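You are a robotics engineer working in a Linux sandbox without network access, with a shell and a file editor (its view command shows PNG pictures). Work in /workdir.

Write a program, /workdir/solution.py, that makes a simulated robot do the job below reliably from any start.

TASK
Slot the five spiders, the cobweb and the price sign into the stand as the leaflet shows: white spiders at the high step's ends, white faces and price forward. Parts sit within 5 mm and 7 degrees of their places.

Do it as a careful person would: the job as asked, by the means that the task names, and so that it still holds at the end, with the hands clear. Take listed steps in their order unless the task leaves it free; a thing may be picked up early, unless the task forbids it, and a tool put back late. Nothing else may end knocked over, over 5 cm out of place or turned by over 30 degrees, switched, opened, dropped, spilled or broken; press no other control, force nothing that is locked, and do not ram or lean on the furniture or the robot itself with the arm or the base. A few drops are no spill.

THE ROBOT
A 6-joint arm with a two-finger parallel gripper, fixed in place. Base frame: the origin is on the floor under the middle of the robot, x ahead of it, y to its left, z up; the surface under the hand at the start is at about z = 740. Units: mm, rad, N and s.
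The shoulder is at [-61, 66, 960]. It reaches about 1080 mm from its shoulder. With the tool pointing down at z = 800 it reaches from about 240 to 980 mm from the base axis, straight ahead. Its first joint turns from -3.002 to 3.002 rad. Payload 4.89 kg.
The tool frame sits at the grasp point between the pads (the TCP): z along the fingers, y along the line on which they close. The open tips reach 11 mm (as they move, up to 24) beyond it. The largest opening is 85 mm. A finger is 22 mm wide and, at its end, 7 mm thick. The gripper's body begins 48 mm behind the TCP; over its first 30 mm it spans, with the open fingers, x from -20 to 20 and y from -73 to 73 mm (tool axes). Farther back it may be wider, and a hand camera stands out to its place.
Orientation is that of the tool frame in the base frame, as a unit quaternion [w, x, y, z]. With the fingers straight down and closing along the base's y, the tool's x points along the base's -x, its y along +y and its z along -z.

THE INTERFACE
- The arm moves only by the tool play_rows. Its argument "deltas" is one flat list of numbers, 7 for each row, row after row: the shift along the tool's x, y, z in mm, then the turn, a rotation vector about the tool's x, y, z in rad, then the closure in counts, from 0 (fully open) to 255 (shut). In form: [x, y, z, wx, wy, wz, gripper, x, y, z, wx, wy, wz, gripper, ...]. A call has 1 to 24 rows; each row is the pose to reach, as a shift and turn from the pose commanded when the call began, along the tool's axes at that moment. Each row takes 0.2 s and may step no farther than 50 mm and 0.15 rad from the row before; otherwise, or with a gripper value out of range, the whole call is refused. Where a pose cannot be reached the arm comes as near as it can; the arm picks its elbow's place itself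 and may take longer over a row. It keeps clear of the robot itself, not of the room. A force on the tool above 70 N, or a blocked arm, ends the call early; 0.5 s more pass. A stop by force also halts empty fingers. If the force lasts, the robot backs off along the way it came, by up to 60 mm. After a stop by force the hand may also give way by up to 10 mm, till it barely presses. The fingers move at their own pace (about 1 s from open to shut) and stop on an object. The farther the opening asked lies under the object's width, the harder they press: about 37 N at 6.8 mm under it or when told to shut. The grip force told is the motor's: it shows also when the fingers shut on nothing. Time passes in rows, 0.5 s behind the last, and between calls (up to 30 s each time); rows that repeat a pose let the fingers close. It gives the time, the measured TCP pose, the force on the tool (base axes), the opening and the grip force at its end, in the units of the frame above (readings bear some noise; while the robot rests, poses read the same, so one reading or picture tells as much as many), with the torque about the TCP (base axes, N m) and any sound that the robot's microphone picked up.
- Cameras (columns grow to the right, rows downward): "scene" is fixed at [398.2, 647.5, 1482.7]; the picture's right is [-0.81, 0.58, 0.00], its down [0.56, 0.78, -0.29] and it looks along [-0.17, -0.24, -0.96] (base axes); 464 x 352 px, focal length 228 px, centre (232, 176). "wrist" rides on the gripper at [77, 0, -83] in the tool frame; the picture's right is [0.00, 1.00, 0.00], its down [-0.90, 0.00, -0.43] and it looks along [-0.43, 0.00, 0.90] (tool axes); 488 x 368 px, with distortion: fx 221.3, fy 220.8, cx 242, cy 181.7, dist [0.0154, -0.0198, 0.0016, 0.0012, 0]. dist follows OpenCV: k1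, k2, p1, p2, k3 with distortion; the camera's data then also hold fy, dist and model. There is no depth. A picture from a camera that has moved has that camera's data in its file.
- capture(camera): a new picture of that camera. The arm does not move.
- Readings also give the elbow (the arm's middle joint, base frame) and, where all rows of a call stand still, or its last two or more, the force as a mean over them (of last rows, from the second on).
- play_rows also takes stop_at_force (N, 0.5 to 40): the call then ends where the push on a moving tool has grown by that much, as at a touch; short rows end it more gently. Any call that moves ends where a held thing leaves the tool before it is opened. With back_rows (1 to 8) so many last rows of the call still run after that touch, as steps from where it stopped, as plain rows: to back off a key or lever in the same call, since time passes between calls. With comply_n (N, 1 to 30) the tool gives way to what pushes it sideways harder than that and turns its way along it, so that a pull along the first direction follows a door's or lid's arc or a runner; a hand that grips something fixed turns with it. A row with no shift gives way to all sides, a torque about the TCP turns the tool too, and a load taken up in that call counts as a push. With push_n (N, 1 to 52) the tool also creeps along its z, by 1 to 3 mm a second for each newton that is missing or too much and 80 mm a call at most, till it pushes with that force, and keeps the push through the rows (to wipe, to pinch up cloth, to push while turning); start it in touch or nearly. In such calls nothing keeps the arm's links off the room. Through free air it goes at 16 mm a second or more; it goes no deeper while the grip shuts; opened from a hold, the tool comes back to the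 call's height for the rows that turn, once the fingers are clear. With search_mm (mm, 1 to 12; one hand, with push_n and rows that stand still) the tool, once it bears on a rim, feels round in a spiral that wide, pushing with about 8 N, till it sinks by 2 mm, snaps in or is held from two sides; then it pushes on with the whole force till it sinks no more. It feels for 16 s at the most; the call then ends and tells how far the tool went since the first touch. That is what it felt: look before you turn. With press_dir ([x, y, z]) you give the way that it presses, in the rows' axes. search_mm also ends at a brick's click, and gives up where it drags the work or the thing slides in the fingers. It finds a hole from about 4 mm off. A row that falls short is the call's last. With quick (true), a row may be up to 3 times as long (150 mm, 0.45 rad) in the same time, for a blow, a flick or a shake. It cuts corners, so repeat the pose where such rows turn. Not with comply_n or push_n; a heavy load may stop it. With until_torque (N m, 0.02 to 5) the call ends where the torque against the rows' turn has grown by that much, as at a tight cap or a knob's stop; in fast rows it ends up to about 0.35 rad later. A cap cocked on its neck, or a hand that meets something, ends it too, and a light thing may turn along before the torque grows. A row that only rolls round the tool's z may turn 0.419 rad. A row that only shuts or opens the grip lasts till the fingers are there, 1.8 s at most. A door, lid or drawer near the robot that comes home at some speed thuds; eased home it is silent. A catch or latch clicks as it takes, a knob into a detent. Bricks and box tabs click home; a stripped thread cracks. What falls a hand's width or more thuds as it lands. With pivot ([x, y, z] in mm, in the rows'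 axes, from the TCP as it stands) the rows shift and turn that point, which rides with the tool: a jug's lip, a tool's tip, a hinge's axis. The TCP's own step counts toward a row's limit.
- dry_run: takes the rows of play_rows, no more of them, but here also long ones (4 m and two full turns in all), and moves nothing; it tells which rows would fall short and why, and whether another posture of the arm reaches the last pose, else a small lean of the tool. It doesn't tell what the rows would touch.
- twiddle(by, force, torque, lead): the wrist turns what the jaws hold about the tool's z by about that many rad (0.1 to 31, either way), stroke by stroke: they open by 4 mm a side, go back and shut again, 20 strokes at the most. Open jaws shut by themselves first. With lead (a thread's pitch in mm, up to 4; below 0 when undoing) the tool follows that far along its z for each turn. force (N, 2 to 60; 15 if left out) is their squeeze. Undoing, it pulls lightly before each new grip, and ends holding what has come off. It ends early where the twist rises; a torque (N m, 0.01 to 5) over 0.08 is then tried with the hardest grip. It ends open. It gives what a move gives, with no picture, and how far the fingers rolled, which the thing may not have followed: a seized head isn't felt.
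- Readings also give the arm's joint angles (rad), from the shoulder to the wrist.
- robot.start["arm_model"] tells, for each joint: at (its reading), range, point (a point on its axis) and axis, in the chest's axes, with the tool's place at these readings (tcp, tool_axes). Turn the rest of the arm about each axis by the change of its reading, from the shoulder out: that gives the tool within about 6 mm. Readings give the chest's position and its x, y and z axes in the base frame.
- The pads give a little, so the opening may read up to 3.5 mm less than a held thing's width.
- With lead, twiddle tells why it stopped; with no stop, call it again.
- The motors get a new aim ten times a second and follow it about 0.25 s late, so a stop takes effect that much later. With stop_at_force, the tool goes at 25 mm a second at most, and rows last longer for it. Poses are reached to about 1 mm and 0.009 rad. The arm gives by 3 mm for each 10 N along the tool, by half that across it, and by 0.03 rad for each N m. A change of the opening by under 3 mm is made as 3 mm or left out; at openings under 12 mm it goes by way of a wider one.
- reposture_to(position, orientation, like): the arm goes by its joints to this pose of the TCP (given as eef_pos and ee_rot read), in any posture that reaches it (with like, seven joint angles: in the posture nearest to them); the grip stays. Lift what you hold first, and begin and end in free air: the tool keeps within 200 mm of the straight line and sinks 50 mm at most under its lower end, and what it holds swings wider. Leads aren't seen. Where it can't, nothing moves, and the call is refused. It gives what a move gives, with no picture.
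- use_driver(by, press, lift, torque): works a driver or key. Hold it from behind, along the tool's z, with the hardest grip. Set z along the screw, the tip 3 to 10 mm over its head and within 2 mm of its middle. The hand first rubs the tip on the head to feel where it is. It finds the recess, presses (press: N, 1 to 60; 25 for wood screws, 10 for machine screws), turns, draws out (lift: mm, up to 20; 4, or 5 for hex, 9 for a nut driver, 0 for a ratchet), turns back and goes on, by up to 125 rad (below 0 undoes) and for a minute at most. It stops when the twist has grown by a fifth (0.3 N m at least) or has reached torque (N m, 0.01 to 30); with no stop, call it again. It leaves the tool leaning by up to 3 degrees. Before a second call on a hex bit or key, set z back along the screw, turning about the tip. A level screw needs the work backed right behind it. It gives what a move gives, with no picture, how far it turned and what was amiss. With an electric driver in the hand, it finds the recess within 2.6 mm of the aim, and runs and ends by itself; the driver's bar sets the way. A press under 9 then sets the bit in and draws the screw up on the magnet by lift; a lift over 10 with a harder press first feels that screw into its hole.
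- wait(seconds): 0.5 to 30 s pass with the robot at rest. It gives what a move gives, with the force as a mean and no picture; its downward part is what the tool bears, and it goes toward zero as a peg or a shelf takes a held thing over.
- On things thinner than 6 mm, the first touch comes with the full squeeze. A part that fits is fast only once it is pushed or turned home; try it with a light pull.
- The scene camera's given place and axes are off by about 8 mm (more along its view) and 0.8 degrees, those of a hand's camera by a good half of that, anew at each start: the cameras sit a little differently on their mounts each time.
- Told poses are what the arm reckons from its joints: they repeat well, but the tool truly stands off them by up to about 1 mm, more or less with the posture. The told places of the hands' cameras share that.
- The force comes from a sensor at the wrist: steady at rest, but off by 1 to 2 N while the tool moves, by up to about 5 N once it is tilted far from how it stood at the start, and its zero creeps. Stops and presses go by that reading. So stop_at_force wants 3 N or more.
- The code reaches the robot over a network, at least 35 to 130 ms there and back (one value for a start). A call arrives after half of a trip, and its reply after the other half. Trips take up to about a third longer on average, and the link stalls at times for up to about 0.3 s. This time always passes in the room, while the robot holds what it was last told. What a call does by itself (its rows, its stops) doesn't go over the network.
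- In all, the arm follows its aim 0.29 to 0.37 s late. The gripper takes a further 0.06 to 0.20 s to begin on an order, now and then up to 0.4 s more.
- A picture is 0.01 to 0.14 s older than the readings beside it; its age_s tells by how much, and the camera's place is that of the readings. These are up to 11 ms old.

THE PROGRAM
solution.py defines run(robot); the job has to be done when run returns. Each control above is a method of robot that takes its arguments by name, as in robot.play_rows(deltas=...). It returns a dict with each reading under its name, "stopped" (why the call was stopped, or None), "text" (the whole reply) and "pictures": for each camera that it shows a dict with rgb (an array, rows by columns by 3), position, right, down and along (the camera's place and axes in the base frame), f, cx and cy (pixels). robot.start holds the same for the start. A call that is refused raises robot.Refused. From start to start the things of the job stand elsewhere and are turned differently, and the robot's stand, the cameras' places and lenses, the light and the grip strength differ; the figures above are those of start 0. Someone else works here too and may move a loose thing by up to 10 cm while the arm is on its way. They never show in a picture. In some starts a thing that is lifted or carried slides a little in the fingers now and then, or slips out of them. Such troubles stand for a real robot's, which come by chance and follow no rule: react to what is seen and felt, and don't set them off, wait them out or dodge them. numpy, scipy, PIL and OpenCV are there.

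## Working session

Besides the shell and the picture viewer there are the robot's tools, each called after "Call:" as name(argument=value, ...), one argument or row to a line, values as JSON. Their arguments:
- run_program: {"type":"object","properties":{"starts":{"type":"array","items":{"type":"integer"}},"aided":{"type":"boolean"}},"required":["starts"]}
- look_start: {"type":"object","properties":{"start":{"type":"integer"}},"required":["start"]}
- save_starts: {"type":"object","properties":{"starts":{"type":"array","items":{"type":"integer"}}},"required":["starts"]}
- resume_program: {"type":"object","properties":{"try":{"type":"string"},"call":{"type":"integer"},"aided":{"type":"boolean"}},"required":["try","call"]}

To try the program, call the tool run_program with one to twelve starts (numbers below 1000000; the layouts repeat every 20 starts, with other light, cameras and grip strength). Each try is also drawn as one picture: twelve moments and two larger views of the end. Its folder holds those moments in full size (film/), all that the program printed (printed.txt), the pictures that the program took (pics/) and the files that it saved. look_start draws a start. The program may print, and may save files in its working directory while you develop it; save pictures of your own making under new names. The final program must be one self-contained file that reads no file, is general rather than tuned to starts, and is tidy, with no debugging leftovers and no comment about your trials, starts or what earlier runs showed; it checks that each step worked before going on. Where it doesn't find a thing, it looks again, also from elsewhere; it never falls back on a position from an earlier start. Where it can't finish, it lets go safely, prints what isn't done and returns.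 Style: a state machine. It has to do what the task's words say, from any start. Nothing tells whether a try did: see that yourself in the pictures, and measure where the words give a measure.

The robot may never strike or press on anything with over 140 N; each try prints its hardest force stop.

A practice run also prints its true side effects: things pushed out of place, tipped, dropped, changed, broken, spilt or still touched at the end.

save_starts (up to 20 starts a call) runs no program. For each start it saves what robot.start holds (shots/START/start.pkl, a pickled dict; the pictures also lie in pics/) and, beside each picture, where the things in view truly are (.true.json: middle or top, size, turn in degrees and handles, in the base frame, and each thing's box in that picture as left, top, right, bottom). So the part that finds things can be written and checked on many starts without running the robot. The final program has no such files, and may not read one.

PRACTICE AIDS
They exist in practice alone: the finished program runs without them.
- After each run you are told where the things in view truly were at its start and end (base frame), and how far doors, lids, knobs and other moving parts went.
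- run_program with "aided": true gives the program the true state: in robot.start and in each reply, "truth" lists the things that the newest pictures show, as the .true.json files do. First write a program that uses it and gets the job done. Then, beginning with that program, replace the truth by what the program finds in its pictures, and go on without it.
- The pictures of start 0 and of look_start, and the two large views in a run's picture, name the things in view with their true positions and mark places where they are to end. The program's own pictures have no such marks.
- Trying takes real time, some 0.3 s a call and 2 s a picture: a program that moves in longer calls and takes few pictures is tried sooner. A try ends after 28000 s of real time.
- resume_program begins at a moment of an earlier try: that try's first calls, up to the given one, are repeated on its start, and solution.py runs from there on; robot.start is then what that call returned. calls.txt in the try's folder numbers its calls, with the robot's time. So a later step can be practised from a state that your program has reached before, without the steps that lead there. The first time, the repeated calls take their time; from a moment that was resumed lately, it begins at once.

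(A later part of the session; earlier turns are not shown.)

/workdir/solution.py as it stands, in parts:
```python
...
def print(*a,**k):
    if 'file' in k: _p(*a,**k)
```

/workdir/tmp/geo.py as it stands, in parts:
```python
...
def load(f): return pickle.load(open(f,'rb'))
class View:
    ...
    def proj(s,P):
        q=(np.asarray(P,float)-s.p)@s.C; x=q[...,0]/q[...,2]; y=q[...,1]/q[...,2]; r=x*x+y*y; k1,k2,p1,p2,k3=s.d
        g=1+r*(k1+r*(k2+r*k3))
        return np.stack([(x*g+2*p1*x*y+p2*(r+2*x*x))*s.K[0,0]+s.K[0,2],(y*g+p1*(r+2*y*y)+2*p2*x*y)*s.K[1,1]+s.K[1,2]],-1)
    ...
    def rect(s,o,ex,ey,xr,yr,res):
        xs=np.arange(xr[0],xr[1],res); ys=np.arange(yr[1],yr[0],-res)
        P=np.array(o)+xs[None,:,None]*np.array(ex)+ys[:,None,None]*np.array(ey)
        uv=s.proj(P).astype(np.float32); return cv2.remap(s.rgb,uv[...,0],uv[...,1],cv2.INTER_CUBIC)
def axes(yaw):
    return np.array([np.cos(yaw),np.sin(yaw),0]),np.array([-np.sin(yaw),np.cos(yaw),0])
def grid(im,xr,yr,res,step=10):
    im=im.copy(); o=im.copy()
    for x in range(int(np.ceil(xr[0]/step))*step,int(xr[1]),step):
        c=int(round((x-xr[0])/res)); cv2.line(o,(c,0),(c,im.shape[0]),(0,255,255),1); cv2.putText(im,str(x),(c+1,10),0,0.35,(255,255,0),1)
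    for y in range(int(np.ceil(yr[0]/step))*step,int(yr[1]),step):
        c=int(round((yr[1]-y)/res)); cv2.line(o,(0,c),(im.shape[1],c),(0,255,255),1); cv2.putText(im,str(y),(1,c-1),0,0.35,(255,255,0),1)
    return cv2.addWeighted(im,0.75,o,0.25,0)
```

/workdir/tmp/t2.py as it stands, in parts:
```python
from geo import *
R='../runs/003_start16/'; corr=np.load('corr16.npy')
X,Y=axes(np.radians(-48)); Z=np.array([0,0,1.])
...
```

Call:
run_program(
  starts=[2,3,16,0,5,6,7,8],
  aided=true,
)

```text
start 2: the program ran to its end; ended at 141 s after 67 calls; force stops 0; side effects: none; picture: runs/008_start2/film.png
truly, at the start (base frame, mm): stepped display stand middle [395.0, 618.0, 772.0], turned -34.0 degrees; brown display spider middle [116.0, 786.0, 803.0], turned -42.0 degrees; brown display spider middle [605.0, 314.0, 803.0], turned -45.0 degrees; brown display spider middle [690.0, 399.0, 803.0], turned -45.0 degrees; white display spider middle [156.0, 831.0, 803.0], turned -42.0 degrees; white display spider middle [647.0, 357.0, 803.0], turned -45.0 degrees; cobweb cutout middle [194.0, 874.0, 836.0], turned -42.0 degrees; price sign middle [563.0, 272.0, 782.0], turned -45.0 degrees; spider and price board middle [626.0, 336.0, 751.0], turned -45.0 degrees; folded orange t-shirt middle [788.0, 173.0, 771.0], turned -44.0 degrees; folded orange t-shirt middle [792.0, 183.0, 750.0], turned -46.0 degrees
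truly, at the end (base frame, mm): stepped display stand middle [395.0, 618.0, 772.0], turned -34.0 degrees; brown display spider middle [116.0, 786.0, 803.0], turned -42.0 degrees; brown display spider middle [614.0, 307.0, 803.0], turned -45.0 degrees; brown display spider middle [690.0, 400.0, 803.0], turned -45.0 degrees; white display spider middle [156.0, 831.0, 803.0], turned -42.0 degrees; white display spider middle [649.0, 357.0, 803.0], turned -45.0 degrees; cobweb cutout middle [194.0, 874.0, 836.0], turned -42.0 degrees; price sign middle [563.0, 273.0, 782.0], turned -45.0 degrees; spider and price board middle [627.0, 336.0, 751.0], turned -45.0 degrees; folded orange t-shirt middle [788.0, 173.0, 771.0], turned -44.0 degrees; folded orange t-shirt middle [792.0, 183.0, 750.0], turned -46.0 degrees; orange t-shirt middle [819.0, 521.0, 772.0], its own corners (two of the hem, then the upper outer ends) [[767.0, 462.0, 741.0], [812.0, 519.0, 741.0], [924.0, 487.0, 741.0], [726.0, 537.0, 741.0]], the middle of its top edge [894.0, 565.0, 745.0], 21% lying open

start 3: the program ran to its end; ended at 131 s after 67 calls; force stops 0; side effects: none; picture: runs/008_start3/film.png
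truly, at the start (base frame, mm): stepped display stand middle [335.0, 406.0, 772.0], turned 42.0 degrees; brown display spider middle [22.0, 604.0, 803.0], turned -41.0 degrees; brown display spider middle [526.0, 149.0, 803.0], turned -42.0 degrees; brown display spider middle [606.0, 239.0, 803.0], turned -42.0 degrees; white display spider middle [61.0, 649.0, 803.0], turned -41.0 degrees; white display spider middle [566.0, 194.0, 803.0], turned -42.0 degrees; cobweb cutout middle [99.0, 693.0, 836.0], turned -41.0 degrees; price sign middle [486.0, 105.0, 782.0], turned -42.0 degrees; spider and price board middle [546.0, 172.0, 751.0], turned -42.0 degrees; folded orange t-shirt middle [753.0, -3.0, 771.0], turned -44.0 degrees; folded orange t-shirt middle [757.0, 7.0, 750.0], turned -46.0 degrees; orange t-shirt middle [784.0, 345.0, 772.0], its own corners (two of the hem, then the upper outer ends) [[731.0, 285.0, 741.0], [776.0, 343.0, 741.0], [888.0, 310.0, 741.0], [691.0, 360.0, 741.0]], the middle of its top edge [859.0, 388.0, 745.0], 21% lying open
truly, at the end (base frame, mm): stepped display stand middle [335.0, 406.0, 772.0], turned 42.0 degrees; brown display spider middle [22.0, 604.0, 803.0], turned -41.0 degrees; brown display spider middle [473.0, 282.0, 749.0], turned -24.0 degrees; brown display spider middle [606.0, 239.0, 803.0], turned -42.0 degrees; white display spider middle [61.0, 649.0, 803.0], turned -41.0 degrees; white display spider middle [566.0, 194.0, 803.0], turned -42.0 degrees; cobweb cutout middle [99.0, 693.0, 836.0], turned -41.0 degrees; price sign middle [486.0, 104.0, 782.0], turned -42.0 degrees; spider and price board middle [546.0, 172.0, 751.0], turned -42.0 degrees; folded orange t-shirt middle [753.0, -3.0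, 771.0], turned -44.0 degrees; folded orange t-shirt middle [757.0, 7.0, 750.0], turned -46.0 degrees; orange t-shirt middle [784.0, 345.0, 772.0], its own corners (two of the hem, then the upper outer ends) [[731.0, 285.0, 741.0], [776.0, 343.0, 741.0], [888.0, 310.0, 741.0], [691.0, 360.0, 741.0]], the middle of its top edge [859.0, 388.0, 745.0], 21% lying open

start 16: the program ran to its end; ended at 133 s after 67 calls; force stops 0; side effects: none; picture: runs/008_start16/film.png
truly, at the start (base frame, mm): stepped display stand middle [313.0, 383.0, 772.0], turned -36.0 degrees; brown display spider middle [52.0, 608.0, 803.0], turned -48.0 degrees; brown display spider middle [513.0, 141.0, 803.0], turned -48.0 degrees; brown display spider middle [602.0, 220.0, 803.0], turned -48.0 degrees; white display spider middle [97.0, 648.0, 803.0], turned -48.0 degrees; white display spider middle [557.0, 180.0, 803.0], turned -48.0 degrees; cobweb cutout middle [140.0, 687.0, 836.0], turned -48.0 degrees; price sign middle [468.0, 101.0, 782.0], turned -48.0 degrees; spider leaflet middle [486.0, 591.0, 873.0], turned -53.0 degrees; spider and price board middle [535.0, 160.0, 751.0], turned -48.0 degrees; spider and cobweb board middle [75.0, 628.0, 751.0], turned -48.0 degrees
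truly, at the end (base frame, mm): stepped display stand middle [313.0, 383.0, 772.0], turned -36.0 degrees; brown display spider middle [52.0, 608.0, 803.0], turned -48.0 degrees; brown display spider middle [514.0, 142.0, 803.0], turned -48.0 degrees; brown display spider middle [602.0, 221.0, 803.0], turned -48.0 degrees; white display spider middle [97.0, 648.0, 803.0], turned -48.0 degrees; white display spider middle [558.0, 182.0, 803.0], turned -48.0 degrees; cobweb cutout middle [140.0, 687.0, 836.0], turned -48.0 degrees; price sign middle [469.0, 100.0, 782.0], turned -48.0 degrees; spider and price board middle [535.0, 161.0, 751.0], turned -48.0 degrees; folded orange t-shirt middle [717.0, -39.0, 771.0], turned -44.0 degrees; folded orange t-shirt middle [722.0, -29.0, 750.0], turned -46.0 degrees; orange t-shirt middle [749.0, 309.0, 772.0], its own corners (two of the hem, then the upper outer ends) [[696.0, 250.0, 741.0], [741.0, 307.0, 741.0], [853.0, 275.0, 741.0], [656.0, 325.0, 741.0]], the middle of its top edge [824.0, 353.0, 745.0], 21% lying open

start 0: the program ran to its end; ended at 140 s after 67 calls; force stops 0; side effects: none; picture: runs/008_start0/film.png
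truly, at the start (base frame, mm): stepped display stand middle [332.0, 474.0, 772.0], turned 124.0 degrees; brown display spider middle [18.0, 661.0, 803.0], turned -40.0 degrees; brown display spider middle [517.0, 192.0, 803.0], turned -54.0 degrees; brown display spider middle [614.0, 262.0, 803.0], turned -54.0 degrees; white display spider middle [56.0, 707.0, 803.0], turned -40.0 degrees; white display spider middle [565.0, 227.0, 803.0], turned -54.0 degrees; cobweb cutout middle [93.0, 751.0, 836.0], turned -40.0 degrees; price sign middle [468.0, 157.0, 782.0], turned -54.0 degrees; spider and cobweb board middle [37.0, 684.0, 751.0], turned -40.0 degrees
truly, at the end (base frame, mm): stepped display stand middle [332.0, 474.0, 772.0], turned 124.0 degrees; brown display spider middle [18.0, 661.0, 803.0], turned -40.0 degrees; brown display spider middle [518.0, 191.0, 803.0], turned -54.0 degrees; brown display spider middle [614.0, 262.0, 803.0], turned -54.0 degrees; white display spider middle [56.0, 707.0, 803.0], turned -40.0 degrees; white display spider middle [564.0, 227.0, 803.0], turned -54.0 degrees; cobweb cutout middle [93.0, 751.0, 836.0], turned -40.0 degrees; price sign middle [468.0, 157.0, 782.0], turned -54.0 degrees; spider and price board middle [541.0, 210.0, 751.0], turned -54.0 degrees; folded orange t-shirt middle [717.0, 32.0, 771.0], turned -44.0 degrees; folded orange t-shirt middle [722.0, 42.0, 750.0], turned -46.0 degrees; orange t-shirt middle [749.0, 380.0, 772.0], its own corners (two of the hem, then the upper outer ends) [[696.0, 321.0, 741.0], [741.0, 378.0, 741.0], [853.0, 345.0, 741.0], [656.0, 396.0, 741.0]], the middle of its top edge [824.0, 423.0, 745.0], 21% lying open

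start 5: the program ran to its end; ended at 133 s after 67 calls; force stops 0; side effects: none; picture: runs/008_start5/film.png
truly, at the start (base frame, mm): stepped display stand middle [331.0, 401.0, 772.0], turned -146.0 degrees; brown display spider middle [6.0, 639.0, 803.0], turned -44.0 degrees; brown display spider middle [448.0, 202.0, 803.0], turned -51.0 degrees; brown display spider middle [541.0, 278.0, 803.0], turned -51.0 degrees; white display spider middle [48.0, 682.0, 803.0], turned -44.0 degrees; white display spider middle [494.0, 240.0, 803.0], turned -51.0 degrees; cobweb cutout middle [88.0, 723.0, 836.0], turned -44.0 degrees; price sign middle [401.0, 165.0, 782.0], turned -51.0 degrees; spider and cobweb board middle [27.0, 660.0, 751.0], turned -44.0 degrees; dust cap middle [-53.0, 880.0, 760.0], turned -45.0 degrees; spacer ring middle [-103.0, 930.0, 764.0], turned -45.0 degrees; focus lens middle [-7.0, 926.0, 763.0], turned -45.0 degrees; lens parts board middle [-32.0, 951.0, 751.0], turned -45.0 degrees; seal ring middle [-57.0, 976.0, 763.0], turned -45.0 degrees
truly, at the end (base frame, mm): stepped display stand middle [331.0, 401.0, 772.0], turned -146.0 degrees; brown display spider middle [6.0, 639.0, 803.0], turned -44.0 degrees; brown display spider middle [446.0, 203.0, 803.0], turned -51.0 degrees; brown display spider middle [541.0, 277.0, 803.0], turned -51.0 degrees; white display spider middle [48.0, 682.0, 803.0], turned -44.0 degrees; white display spider middle [492.0, 240.0, 803.0], turned -51.0 degrees; cobweb cutout middle [88.0, 723.0, 836.0], turned -44.0 degrees; price sign middle [401.0, 164.0, 782.0], turned -51.0 degrees; spider and price board middle [471.0, 221.0, 751.0], turned -51.0 degrees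; folded orange t-shirt middle [682.0, 67.0, 771.0], turned -44.0 degrees; folded orange t-shirt middle [686.0, 77.0, 750.0], turned -46.0 degrees; orange t-shirt middle [713.0, 415.0, 772.0], its own corners (two of the hem, then the upper outer ends) [[661.0, 356.0, 741.0], [705.0, 413.0, 741.0], [818.0, 381.0, 741.0], [620.0, 431.0, 741.0]], the middle of its top edge [788.0, 459.0, 745.0], 21% lying open

start 6: the program ran to its end; ended at 143 s after 67 calls; force stops 0; side effects: none; picture: runs/008_start6/film.png
truly, at the start (base frame, mm): stepped display stand middle [510.0, 456.0, 772.0], turned -48.0 degrees; brown display spider middle [227.0, 631.0, 803.0], turned -32.0 degrees; brown display spider middle [663.0, 117.0, 803.0], turned -44.0 degrees; brown display spider middle [747.0, 203.0, 803.0], turned -44.0 degrees; white display spider middle [259.0, 681.0, 803.0], turned -32.0 degrees; white display spider middle [705.0, 160.0, 803.0], turned -44.0 degrees; cobweb cutout middle [290.0, 730.0, 836.0], turned -32.0 degrees; price sign middle [621.0, 74.0, 782.0], turned -44.0 degrees; spider and price board middle [684.0, 138.0, 751.0], turned -44.0 degrees
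truly, at the end (base frame, mm): stepped display stand middle [510.0, 456.0, 772.0], turned -48.0 degrees; brown display spider middle [227.0, 631.0, 803.0], turned -32.0 degrees; brown display spider middle [664.0, 118.0, 803.0], turned -44.0 degrees; brown display spider middle [747.0, 203.0, 803.0], turned -44.0 degrees; white display spider middle [259.0, 681.0, 803.0], turned -32.0 degrees; white display spider middle [705.0, 161.0, 803.0], turned -44.0 degrees; cobweb cutout middle [290.0, 730.0, 836.0], turned -32.0 degrees; price sign middle [621.0, 74.0, 782.0], turned -44.0 degrees; spider and price board middle [684.0, 139.0, 751.0], turned -44.0 degrees; folded orange t-shirt middle [894.0, -3.0, 771.0], turned -44.0 degrees; folded orange t-shirt middle [898.0, 7.0, 750.0], turned -46.0 degrees; orange t-shirt middle [925.0, 345.0, 772.0], its own corners (two of the hem, then the upper outer ends) [[873.0, 285.0, 741.0], [918.0, 343.0, 741.0], [1030.0, 310.0, 741.0], [832.0, 360.0, 741.0]], the middle of its top edge [1000.0, 388.0, 745.0], 21% lying open

start 7: the program ran to its end; ended at 154 s after 67 calls; force stops 0; side effects: none; picture: runs/008_start7/film.png
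truly, at the start (base frame, mm): stepped display stand middle [410.0, 505.0, 772.0], turned 102.0 degrees; brown display spider middle [158.0, 706.0, 803.0], turned -40.0 degrees; brown display spider middle [621.0, 185.0, 803.0], turned -47.0 degrees; brown display spider middle [708.0, 267.0, 803.0], turned -47.0 degrees; white display spider middle [196.0, 752.0, 803.0], turned -40.0 degrees; white display spider middle [665.0, 226.0, 803.0], turned -47.0 degrees; cobweb cutout middle [233.0, 797.0, 836.0], turned -40.0 degrees; price sign middle [578.0, 144.0, 782.0], turned -47.0 degrees
truly, at the end (base frame, mm): stepped display stand middle [410.0, 505.0, 772.0], turned 102.0 degrees; brown display spider middle [158.0, 706.0, 803.0], turned -40.0 degrees; brown display spider middle [622.0, 186.0, 803.0], turned -47.0 degrees; brown display spider middle [709.0, 268.0, 803.0], turned -47.0 degrees; white display spider middle [196.0, 752.0, 803.0], turned -40.0 degrees; white display spider middle [666.0, 225.0, 803.0], turned -47.0 degrees; cobweb cutout middle [233.0, 797.0, 836.0], turned -40.0 degrees; price sign middle [578.0, 144.0, 782.0], turned -47.0 degrees; spider and price board middle [643.0, 206.0, 751.0], turned -47.0 degrees; folded orange t-shirt middle [823.0, 67.0, 771.0], turned -44.0 degrees; folded orange t-shirt middle [828.0, 77.0, 750.0], turned -46.0 degrees; orange t-shirt middle [855.0, 415.0, 772.0], its own corners (two of the hem, then the upper outer ends) [[802.0, 356.0, 741.0], [847.0, 413.0, 741.0], [959.0, 381.0, 741.0], [762.0, 431.0, 741.0]], the middle of its top edge [930.0, 459.0, 745.0], 21% lying open

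start 8: the program ran to its end; ended at 148 s after 67 calls; force stops 0; side effects: none; picture: runs/008_start8/film.png
truly, at the start (base frame, mm): stepped display stand middle [408.0, 556.0, 772.0], turned 78.0 degrees; brown display spider middle [172.0, 723.0, 803.0], turned -39.0 degrees; brown display spider middle [624.0, 228.0, 803.0], turned -54.0 degrees; brown display spider middle [722.0, 298.0, 803.0], turned -54.0 degrees; white display spider middle [210.0, 770.0, 803.0], turned -39.0 degrees; white display spider middle [673.0, 263.0, 803.0], turned -54.0 degrees; cobweb cutout middle [247.0, 814.0, 836.0], turned -39.0 degrees; price sign middle [575.0, 193.0, 782.0], turned -54.0 degrees; spider and price board middle [648.0, 246.0, 751.0], turned -54.0 degrees; folded orange t-shirt middle [859.0, 103.0, 771.0], turned -44.0 degrees
truly, at the end (base frame, mm): stepped display stand middle [408.0, 556.0, 772.0], turned 78.0 degrees; brown display spider middle [172.0, 723.0, 803.0], turned -39.0 degrees; brown display spider middle [624.0, 228.0, 803.0], turned -54.0 degrees; brown display spider middle [721.0, 298.0, 803.0], turned -54.0 degrees; white display spider middle [210.0, 770.0, 803.0], turned -39.0 degrees; white display spider middle [671.0, 263.0, 803.0], turned -54.0 degrees; cobweb cutout middle [247.0, 814.0, 836.0], turned -39.0 degrees; price sign middle [576.0, 192.0, 782.0], turned -54.0 degrees; spider and price board middle [648.0, 245.0, 751.0], turned -54.0 degrees; folded orange t-shirt middle [859.0, 103.0, 771.0], turned -44.0 degrees; folded orange t-shirt middle [863.0, 113.0, 750.0], turned -46.0 degrees; orange t-shirt middle [890.0, 451.0, 772.0], its own corners (two of the hem, then the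 upper outer ends) [[838.0, 391.0, 741.0], [882.0, 449.0, 741.0], [994.0, 416.0, 741.0], [797.0, 466.0, 741.0]], the middle of its top edge [965.0, 494.0, 745.0], 21% lying open
```

```bash
cd /workdir; for s in 2 3 16 0 5 6 7 8; do echo "== $s"; cat runs/008_start$s/log.txt | tr '\n' '|' | sed 's/  */ /g'; echo; done
```

```text
== 2
white shut 8.2 [ 0.4 -0.4 19.7] 90 99.0 2.9|white back 22.4 [ 0.3 -0.7 26.3] 90 99.0 3.2|white there 25.1 [ 0.1 -0.2 32.7] 90 100.0 3.2|white there 34.4 [-0.4 0.1 41. ] 90 103.0 3.2|white back 40.9 [ 0. 0. 48.1] 89 102.0 2.9|end 40.9|brown shut 54.9 [59.2 -0.9 20.1] 90 99.0 2.9|brown there 60.7 [57.9 -0.3 27.3] 90 115.0 2.9|end 86.9|price shut 102.2 [-0.2 0.2 20.2] 90 57.0 2.9|end 133.1|
== 3
white shut 7.5 [ 0.4 0. 19.7] 90 99.0 2.7|white back 36.7 [ 0.2 -0.1 24.7] 90 100.0 3.1|end 36.7|brown shut 50.5 [59.2 -0.4 20.1] 90 99.0 2.7|brown back 80.5 [ 49. 119.9 170.4] 90 99.0 0.0|end 80.5|price shut 95.1 [-0.5 0.5 19.2] 90 57.0 2.7|price there 100.5 [-0.9 0. 25.7] 90 58.0 2.7|price back 124.1 [-0.7 -0.3 32.3] 90 58.0 2.7|end 124.1|
== 16
white shut 8.6 [-0.6 -0.8 20.7] 90 99.0 2.7|white there 22.4 [-0.4 0.1 27.8] 90 99.0 3.1|end 37.0|brown shut 51.4 [58.6 -0.2 20.1] 90 99.0 2.7|end 81.1|price shut 96.0 [ 0. 0. 19.8] 90 57.0 2.7|price lift 97.5 [ 0.2 0.2 28.5] 90 57.0 2.7|end 125.1|
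== 0
white shut 10.0 [-0.3 0. 20.3] 90 99.0 2.9|white back 22.1 [-0.2 -0.1 32.7] 90 100.0 3.2|end 40.1|brown shut 54.7 [58.8 0.1 20. ] 90 99.0 2.9|brown there 70.3 [58.1 0.4 22.5] 90 103.0 2.9|end 86.2|price shut 101.9 [-0.1 0.2 20.2] 90 58.0 2.9|end 131.7|
== 5
white shut 10.3 [ 0.1 -1.1 20.5] 90 99.0 2.9|end 38.5|brown shut 52.2 [58.3 -0. 21.2] 90 99.0 2.9|end 81.7|price shut 96.1 [-0.7 -0.1 20. ] 90 57.0 2.9|end 124.8|
== 6
white shut 8.3 [-0.6 -0.4 20.2] 90 99.0 2.7|end 38.3|brown shut 54.0 [58. 0.8 19.6] 90 99.0 2.7|end 86.5|price shut 102.4 [ 0. -0.1 19.7] 90 57.0 2.7|price back 115.3 [ 0.1 -0.3 25.2] 90 57.0 2.7|end 134.9|
== 7
white shut 9.5 [ 0.1 -0.2 19.9] 90 99.0 3.1|end 42.6|brown shut 59.6 [59.5 0.1 20. ] 90 99.0 2.7|end 95.5|price shut 111.9 [ 0.1 -0. 19.8] 90 57.0 2.7|end 144.8|
== 8
white shut 8.3 [-1.3 0.4 20.5] 90 98.0 2.7|end 40.0|brown shut 57.6 [58.6 0.9 20.6] 90 99.0 2.7|end 91.1|price shut 106.8 [-1.5 -0.3 19.8] 90 57.0 2.7|end 138.9|
```

```bash
cd /workdir/tmp; cat > t3.py <<'E'
from geo import *
R='../runs/003_start16/'; corr=np.load('corr16.npy')
X,Y=axes(np.radians(-36.454)); Z=np.array([0,0,1.]); o=np.array([311.927,381.637,740])
def edge(v,z,a,b,n,off):
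    ts=np.arange(-6,6,0.1); P=o+Z*z+np.linspace(a,b,30)[:,None,None]*(X if n is Y else Y)+(off+ts)[None,:,None]*n
    uv=v.proj(P).astype(np.float32); im=cv2.remap(v.rgb.astype(np.float32),uv[...,0],uv[...,1],cv2.INTER_CUBIC).mean(0)
    f=im[:,2]-im[:,1]; g=np.abs(np.gradient(f)); g2=np.abs(np.gradient(im.sum(1)))
    return round(off+ts[g.argmax()],1),round(off+ts[g2.argmax()],1)
for nm in ['stand0','stand1','stand2']:
    v=View(load(R+nm+'.pkl')['pic'],corr)
    print(nm,'front',edge(v,19.1,-60,60,Y,-69),'back',edge(v,64.2,-50,50,Y,71),'mid',edge(v,64.2,-60,60,Y,-11),'ends',edge(v,64.2,0,40,X,-205),edge(v,64.2,0,40,X,205),edge(v,19.1,-60,-30,X,-205),edge(v,19.1,-60,-30,X,205))
d=load('../runs/005_start16/web.pkl'); v=View(d['pic']); l=d['last']
q=l['ee_rot']; Rt=Rot.from_quat([q[1],q[2],q[3],q[0]]).as_matrix(); p=np.array(l['eef_pos'])
t=[t for t in d['truth'] if 'cobweb cut' in t['name']][0]; print(t,p)
im1=grid(v.rect(np.array(t['centre'])-[0,0,82.5],Rt[:,0],Z,(-80,80),(-15,180),0.2),(-80,80),(-15,180),0.2)
X,Y=axes(np.radians(-48))
v=View(load(R+'B3.pkl')['pic'],corr)
up=Z*np.cos(np.radians(2))-Y*np.sin(np.radians(2))
im2=grid(v.rect(np.array([140,687,835.5])-up*82.5-1.5*Y,X,up,(-80,80),(-15,180),0.2),(-80,80),(-15,180),0.2)
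cv2.imwrite('a.png',np.hstack([im1,im2])[:,:,::-1])
E
python3 t3.py
```

```text
stand0 front (np.float64(-67.7), np.float64(-68.8)) back (np.float64(71.0), np.float64(69.8)) mid (np.float64(-8.5), np.float64(-8.7)) ends (np.float64(-204.5), np.float64(-204.4)) (np.float64(204.6), np.float64(204.9)) (np.float64(-204.8), np.float64(-204.8)) (np.float64(204.0), np.float64(202.9))
stand1 front (np.float64(-68.5), np.float64(-68.8)) back (np.float64(70.9), np.float64(76.1)) mid (np.float64(-8.5), np.float64(-8.7)) ends (np.float64(-204.9), np.float64(-204.9)) (np.float64(199.0), np.float64(199.0)) (np.float64(-204.5), np.float64(-205.0)) (np.float64(199.0), np.float64(199.0))
stand2 front (np.float64(-68.1), np.float64(-68.9)) back (np.float64(70.8), np.float64(71.5)) mid (np.float64(-8.9), np.float64(-8.9)) ends (np.float64(-211.0), np.float64(-211.0)) (np.float64(204.8), np.float64(205.1)) (np.float64(-211.0), np.float64(-211.0)) (np.float64(204.1), np.float64(205.1))
{'name': 'cobweb cutout', 'centre': [302.0, 471.0, 1262.0], 'size': [133.0, 165.0, 3.0], 'yaw': -29.0, 'tilt': 90, 'foot_top_z': [1179.0, 1344.0]} [ 301.   470.7 1353.3]
```

View /workdir/tmp/a.png

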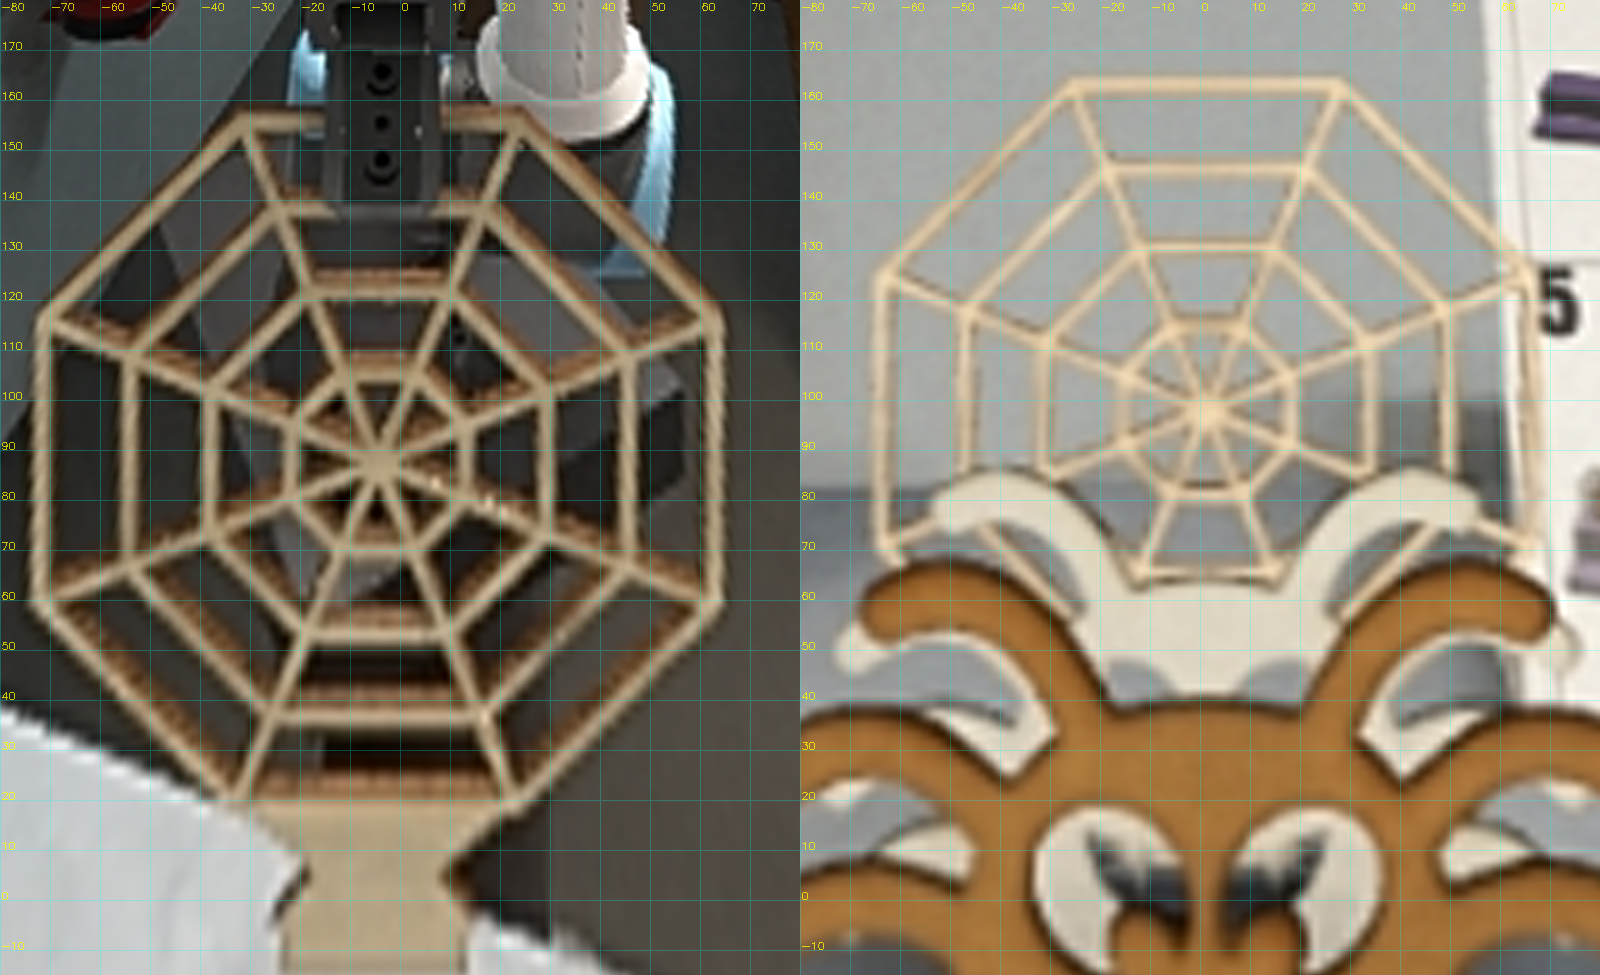

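```bash
cd /workdir/tmp; cat > t4.py <<'E'
from geo import *
ims=[]
for n,ax in [('grip0',1),('grip1',0)]:
    d=load(f'../runs/004_start16/{n}.pkl'); v=View(d['pic']); l=d['last']
    q=l['ee_rot']; Rt=Rot.from_quat([q[1],q[2],q[3],q[0]]).as_matrix(); p=np.array(l['eef_pos'])+Rt[:,2]*24
    xr=(-80,80) if ax else (-60,110)
    im=v.rect(p,Rt[:,ax],-Rt[:,2],xr,(-25,150),0.25); im=(255*(im/255.)**0.5).astype(np.uint8)
    ims.append(grid(im,xr,(-25,150),0.25))
R='../runs/003_start16/'; corr=np.load('corr16.npy')
X,Y=axes(np.radians(-48)); Z=np.array([0,0,1.])
v=View(load(R+'B3.pkl')['pic'],corr); o=np.array([52,608,753.])-1.5*Y-0.4*X
im=v.rect(o,X,Z,(-70,70),(-5,105),0.1)
im=((im.astype(float)+im[:,::-1])/2).astype(np.uint8)[:,700:].copy()
H=np.array([(17.7,0),(17.7,9.5),(22,9.5),(30,26),(33,29),(37,30.7),(42,31),(48,29.5),(53,26),(57,21.5),(60,20.3),(62.5,22),(63,25),(61,29),(55,35),(48,38.5),(42,39.5),(33,38),(33,46),(38,49),(45,50),(52,48.5),(57,44.5),(60,42),(63,43),(64,46),(62,50.5),(56,56),(47,58.5),(39,58),(31,55),(30,63),(38,68.5),(45,70),(51,68.5),(56,65),(59,64.3),(61.5,66.5),(61.5,70),(57,75),(51,78),(45,78.7),(36,76.5),(26,69.3),(20,75.5),(23,82),(28,87),(34,89),(39,87.7),(42,87.7),(45,90),(45,93),(41,96.5),(34,98),(27,96),(20,90),(15,83),(12.5,78.5),(6,79.5),(0,80)])
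im=grid(im,(0,70),(-5,105),0.1)
cv2.polylines(im,[np.int32(np.c_[H[:,0]*10,(105-H[:,1])*10])],False,(255,0,0),1)
a=np.hstack(ims); a=cv2.copyMakeBorder(a,0,im.shape[0]-a.shape[0],0,0,0)
cv2.imwrite('a.png',np.hstack([a,im])[:,:,::-1])
E
python3 t4.py
```

```text
(no output)
```

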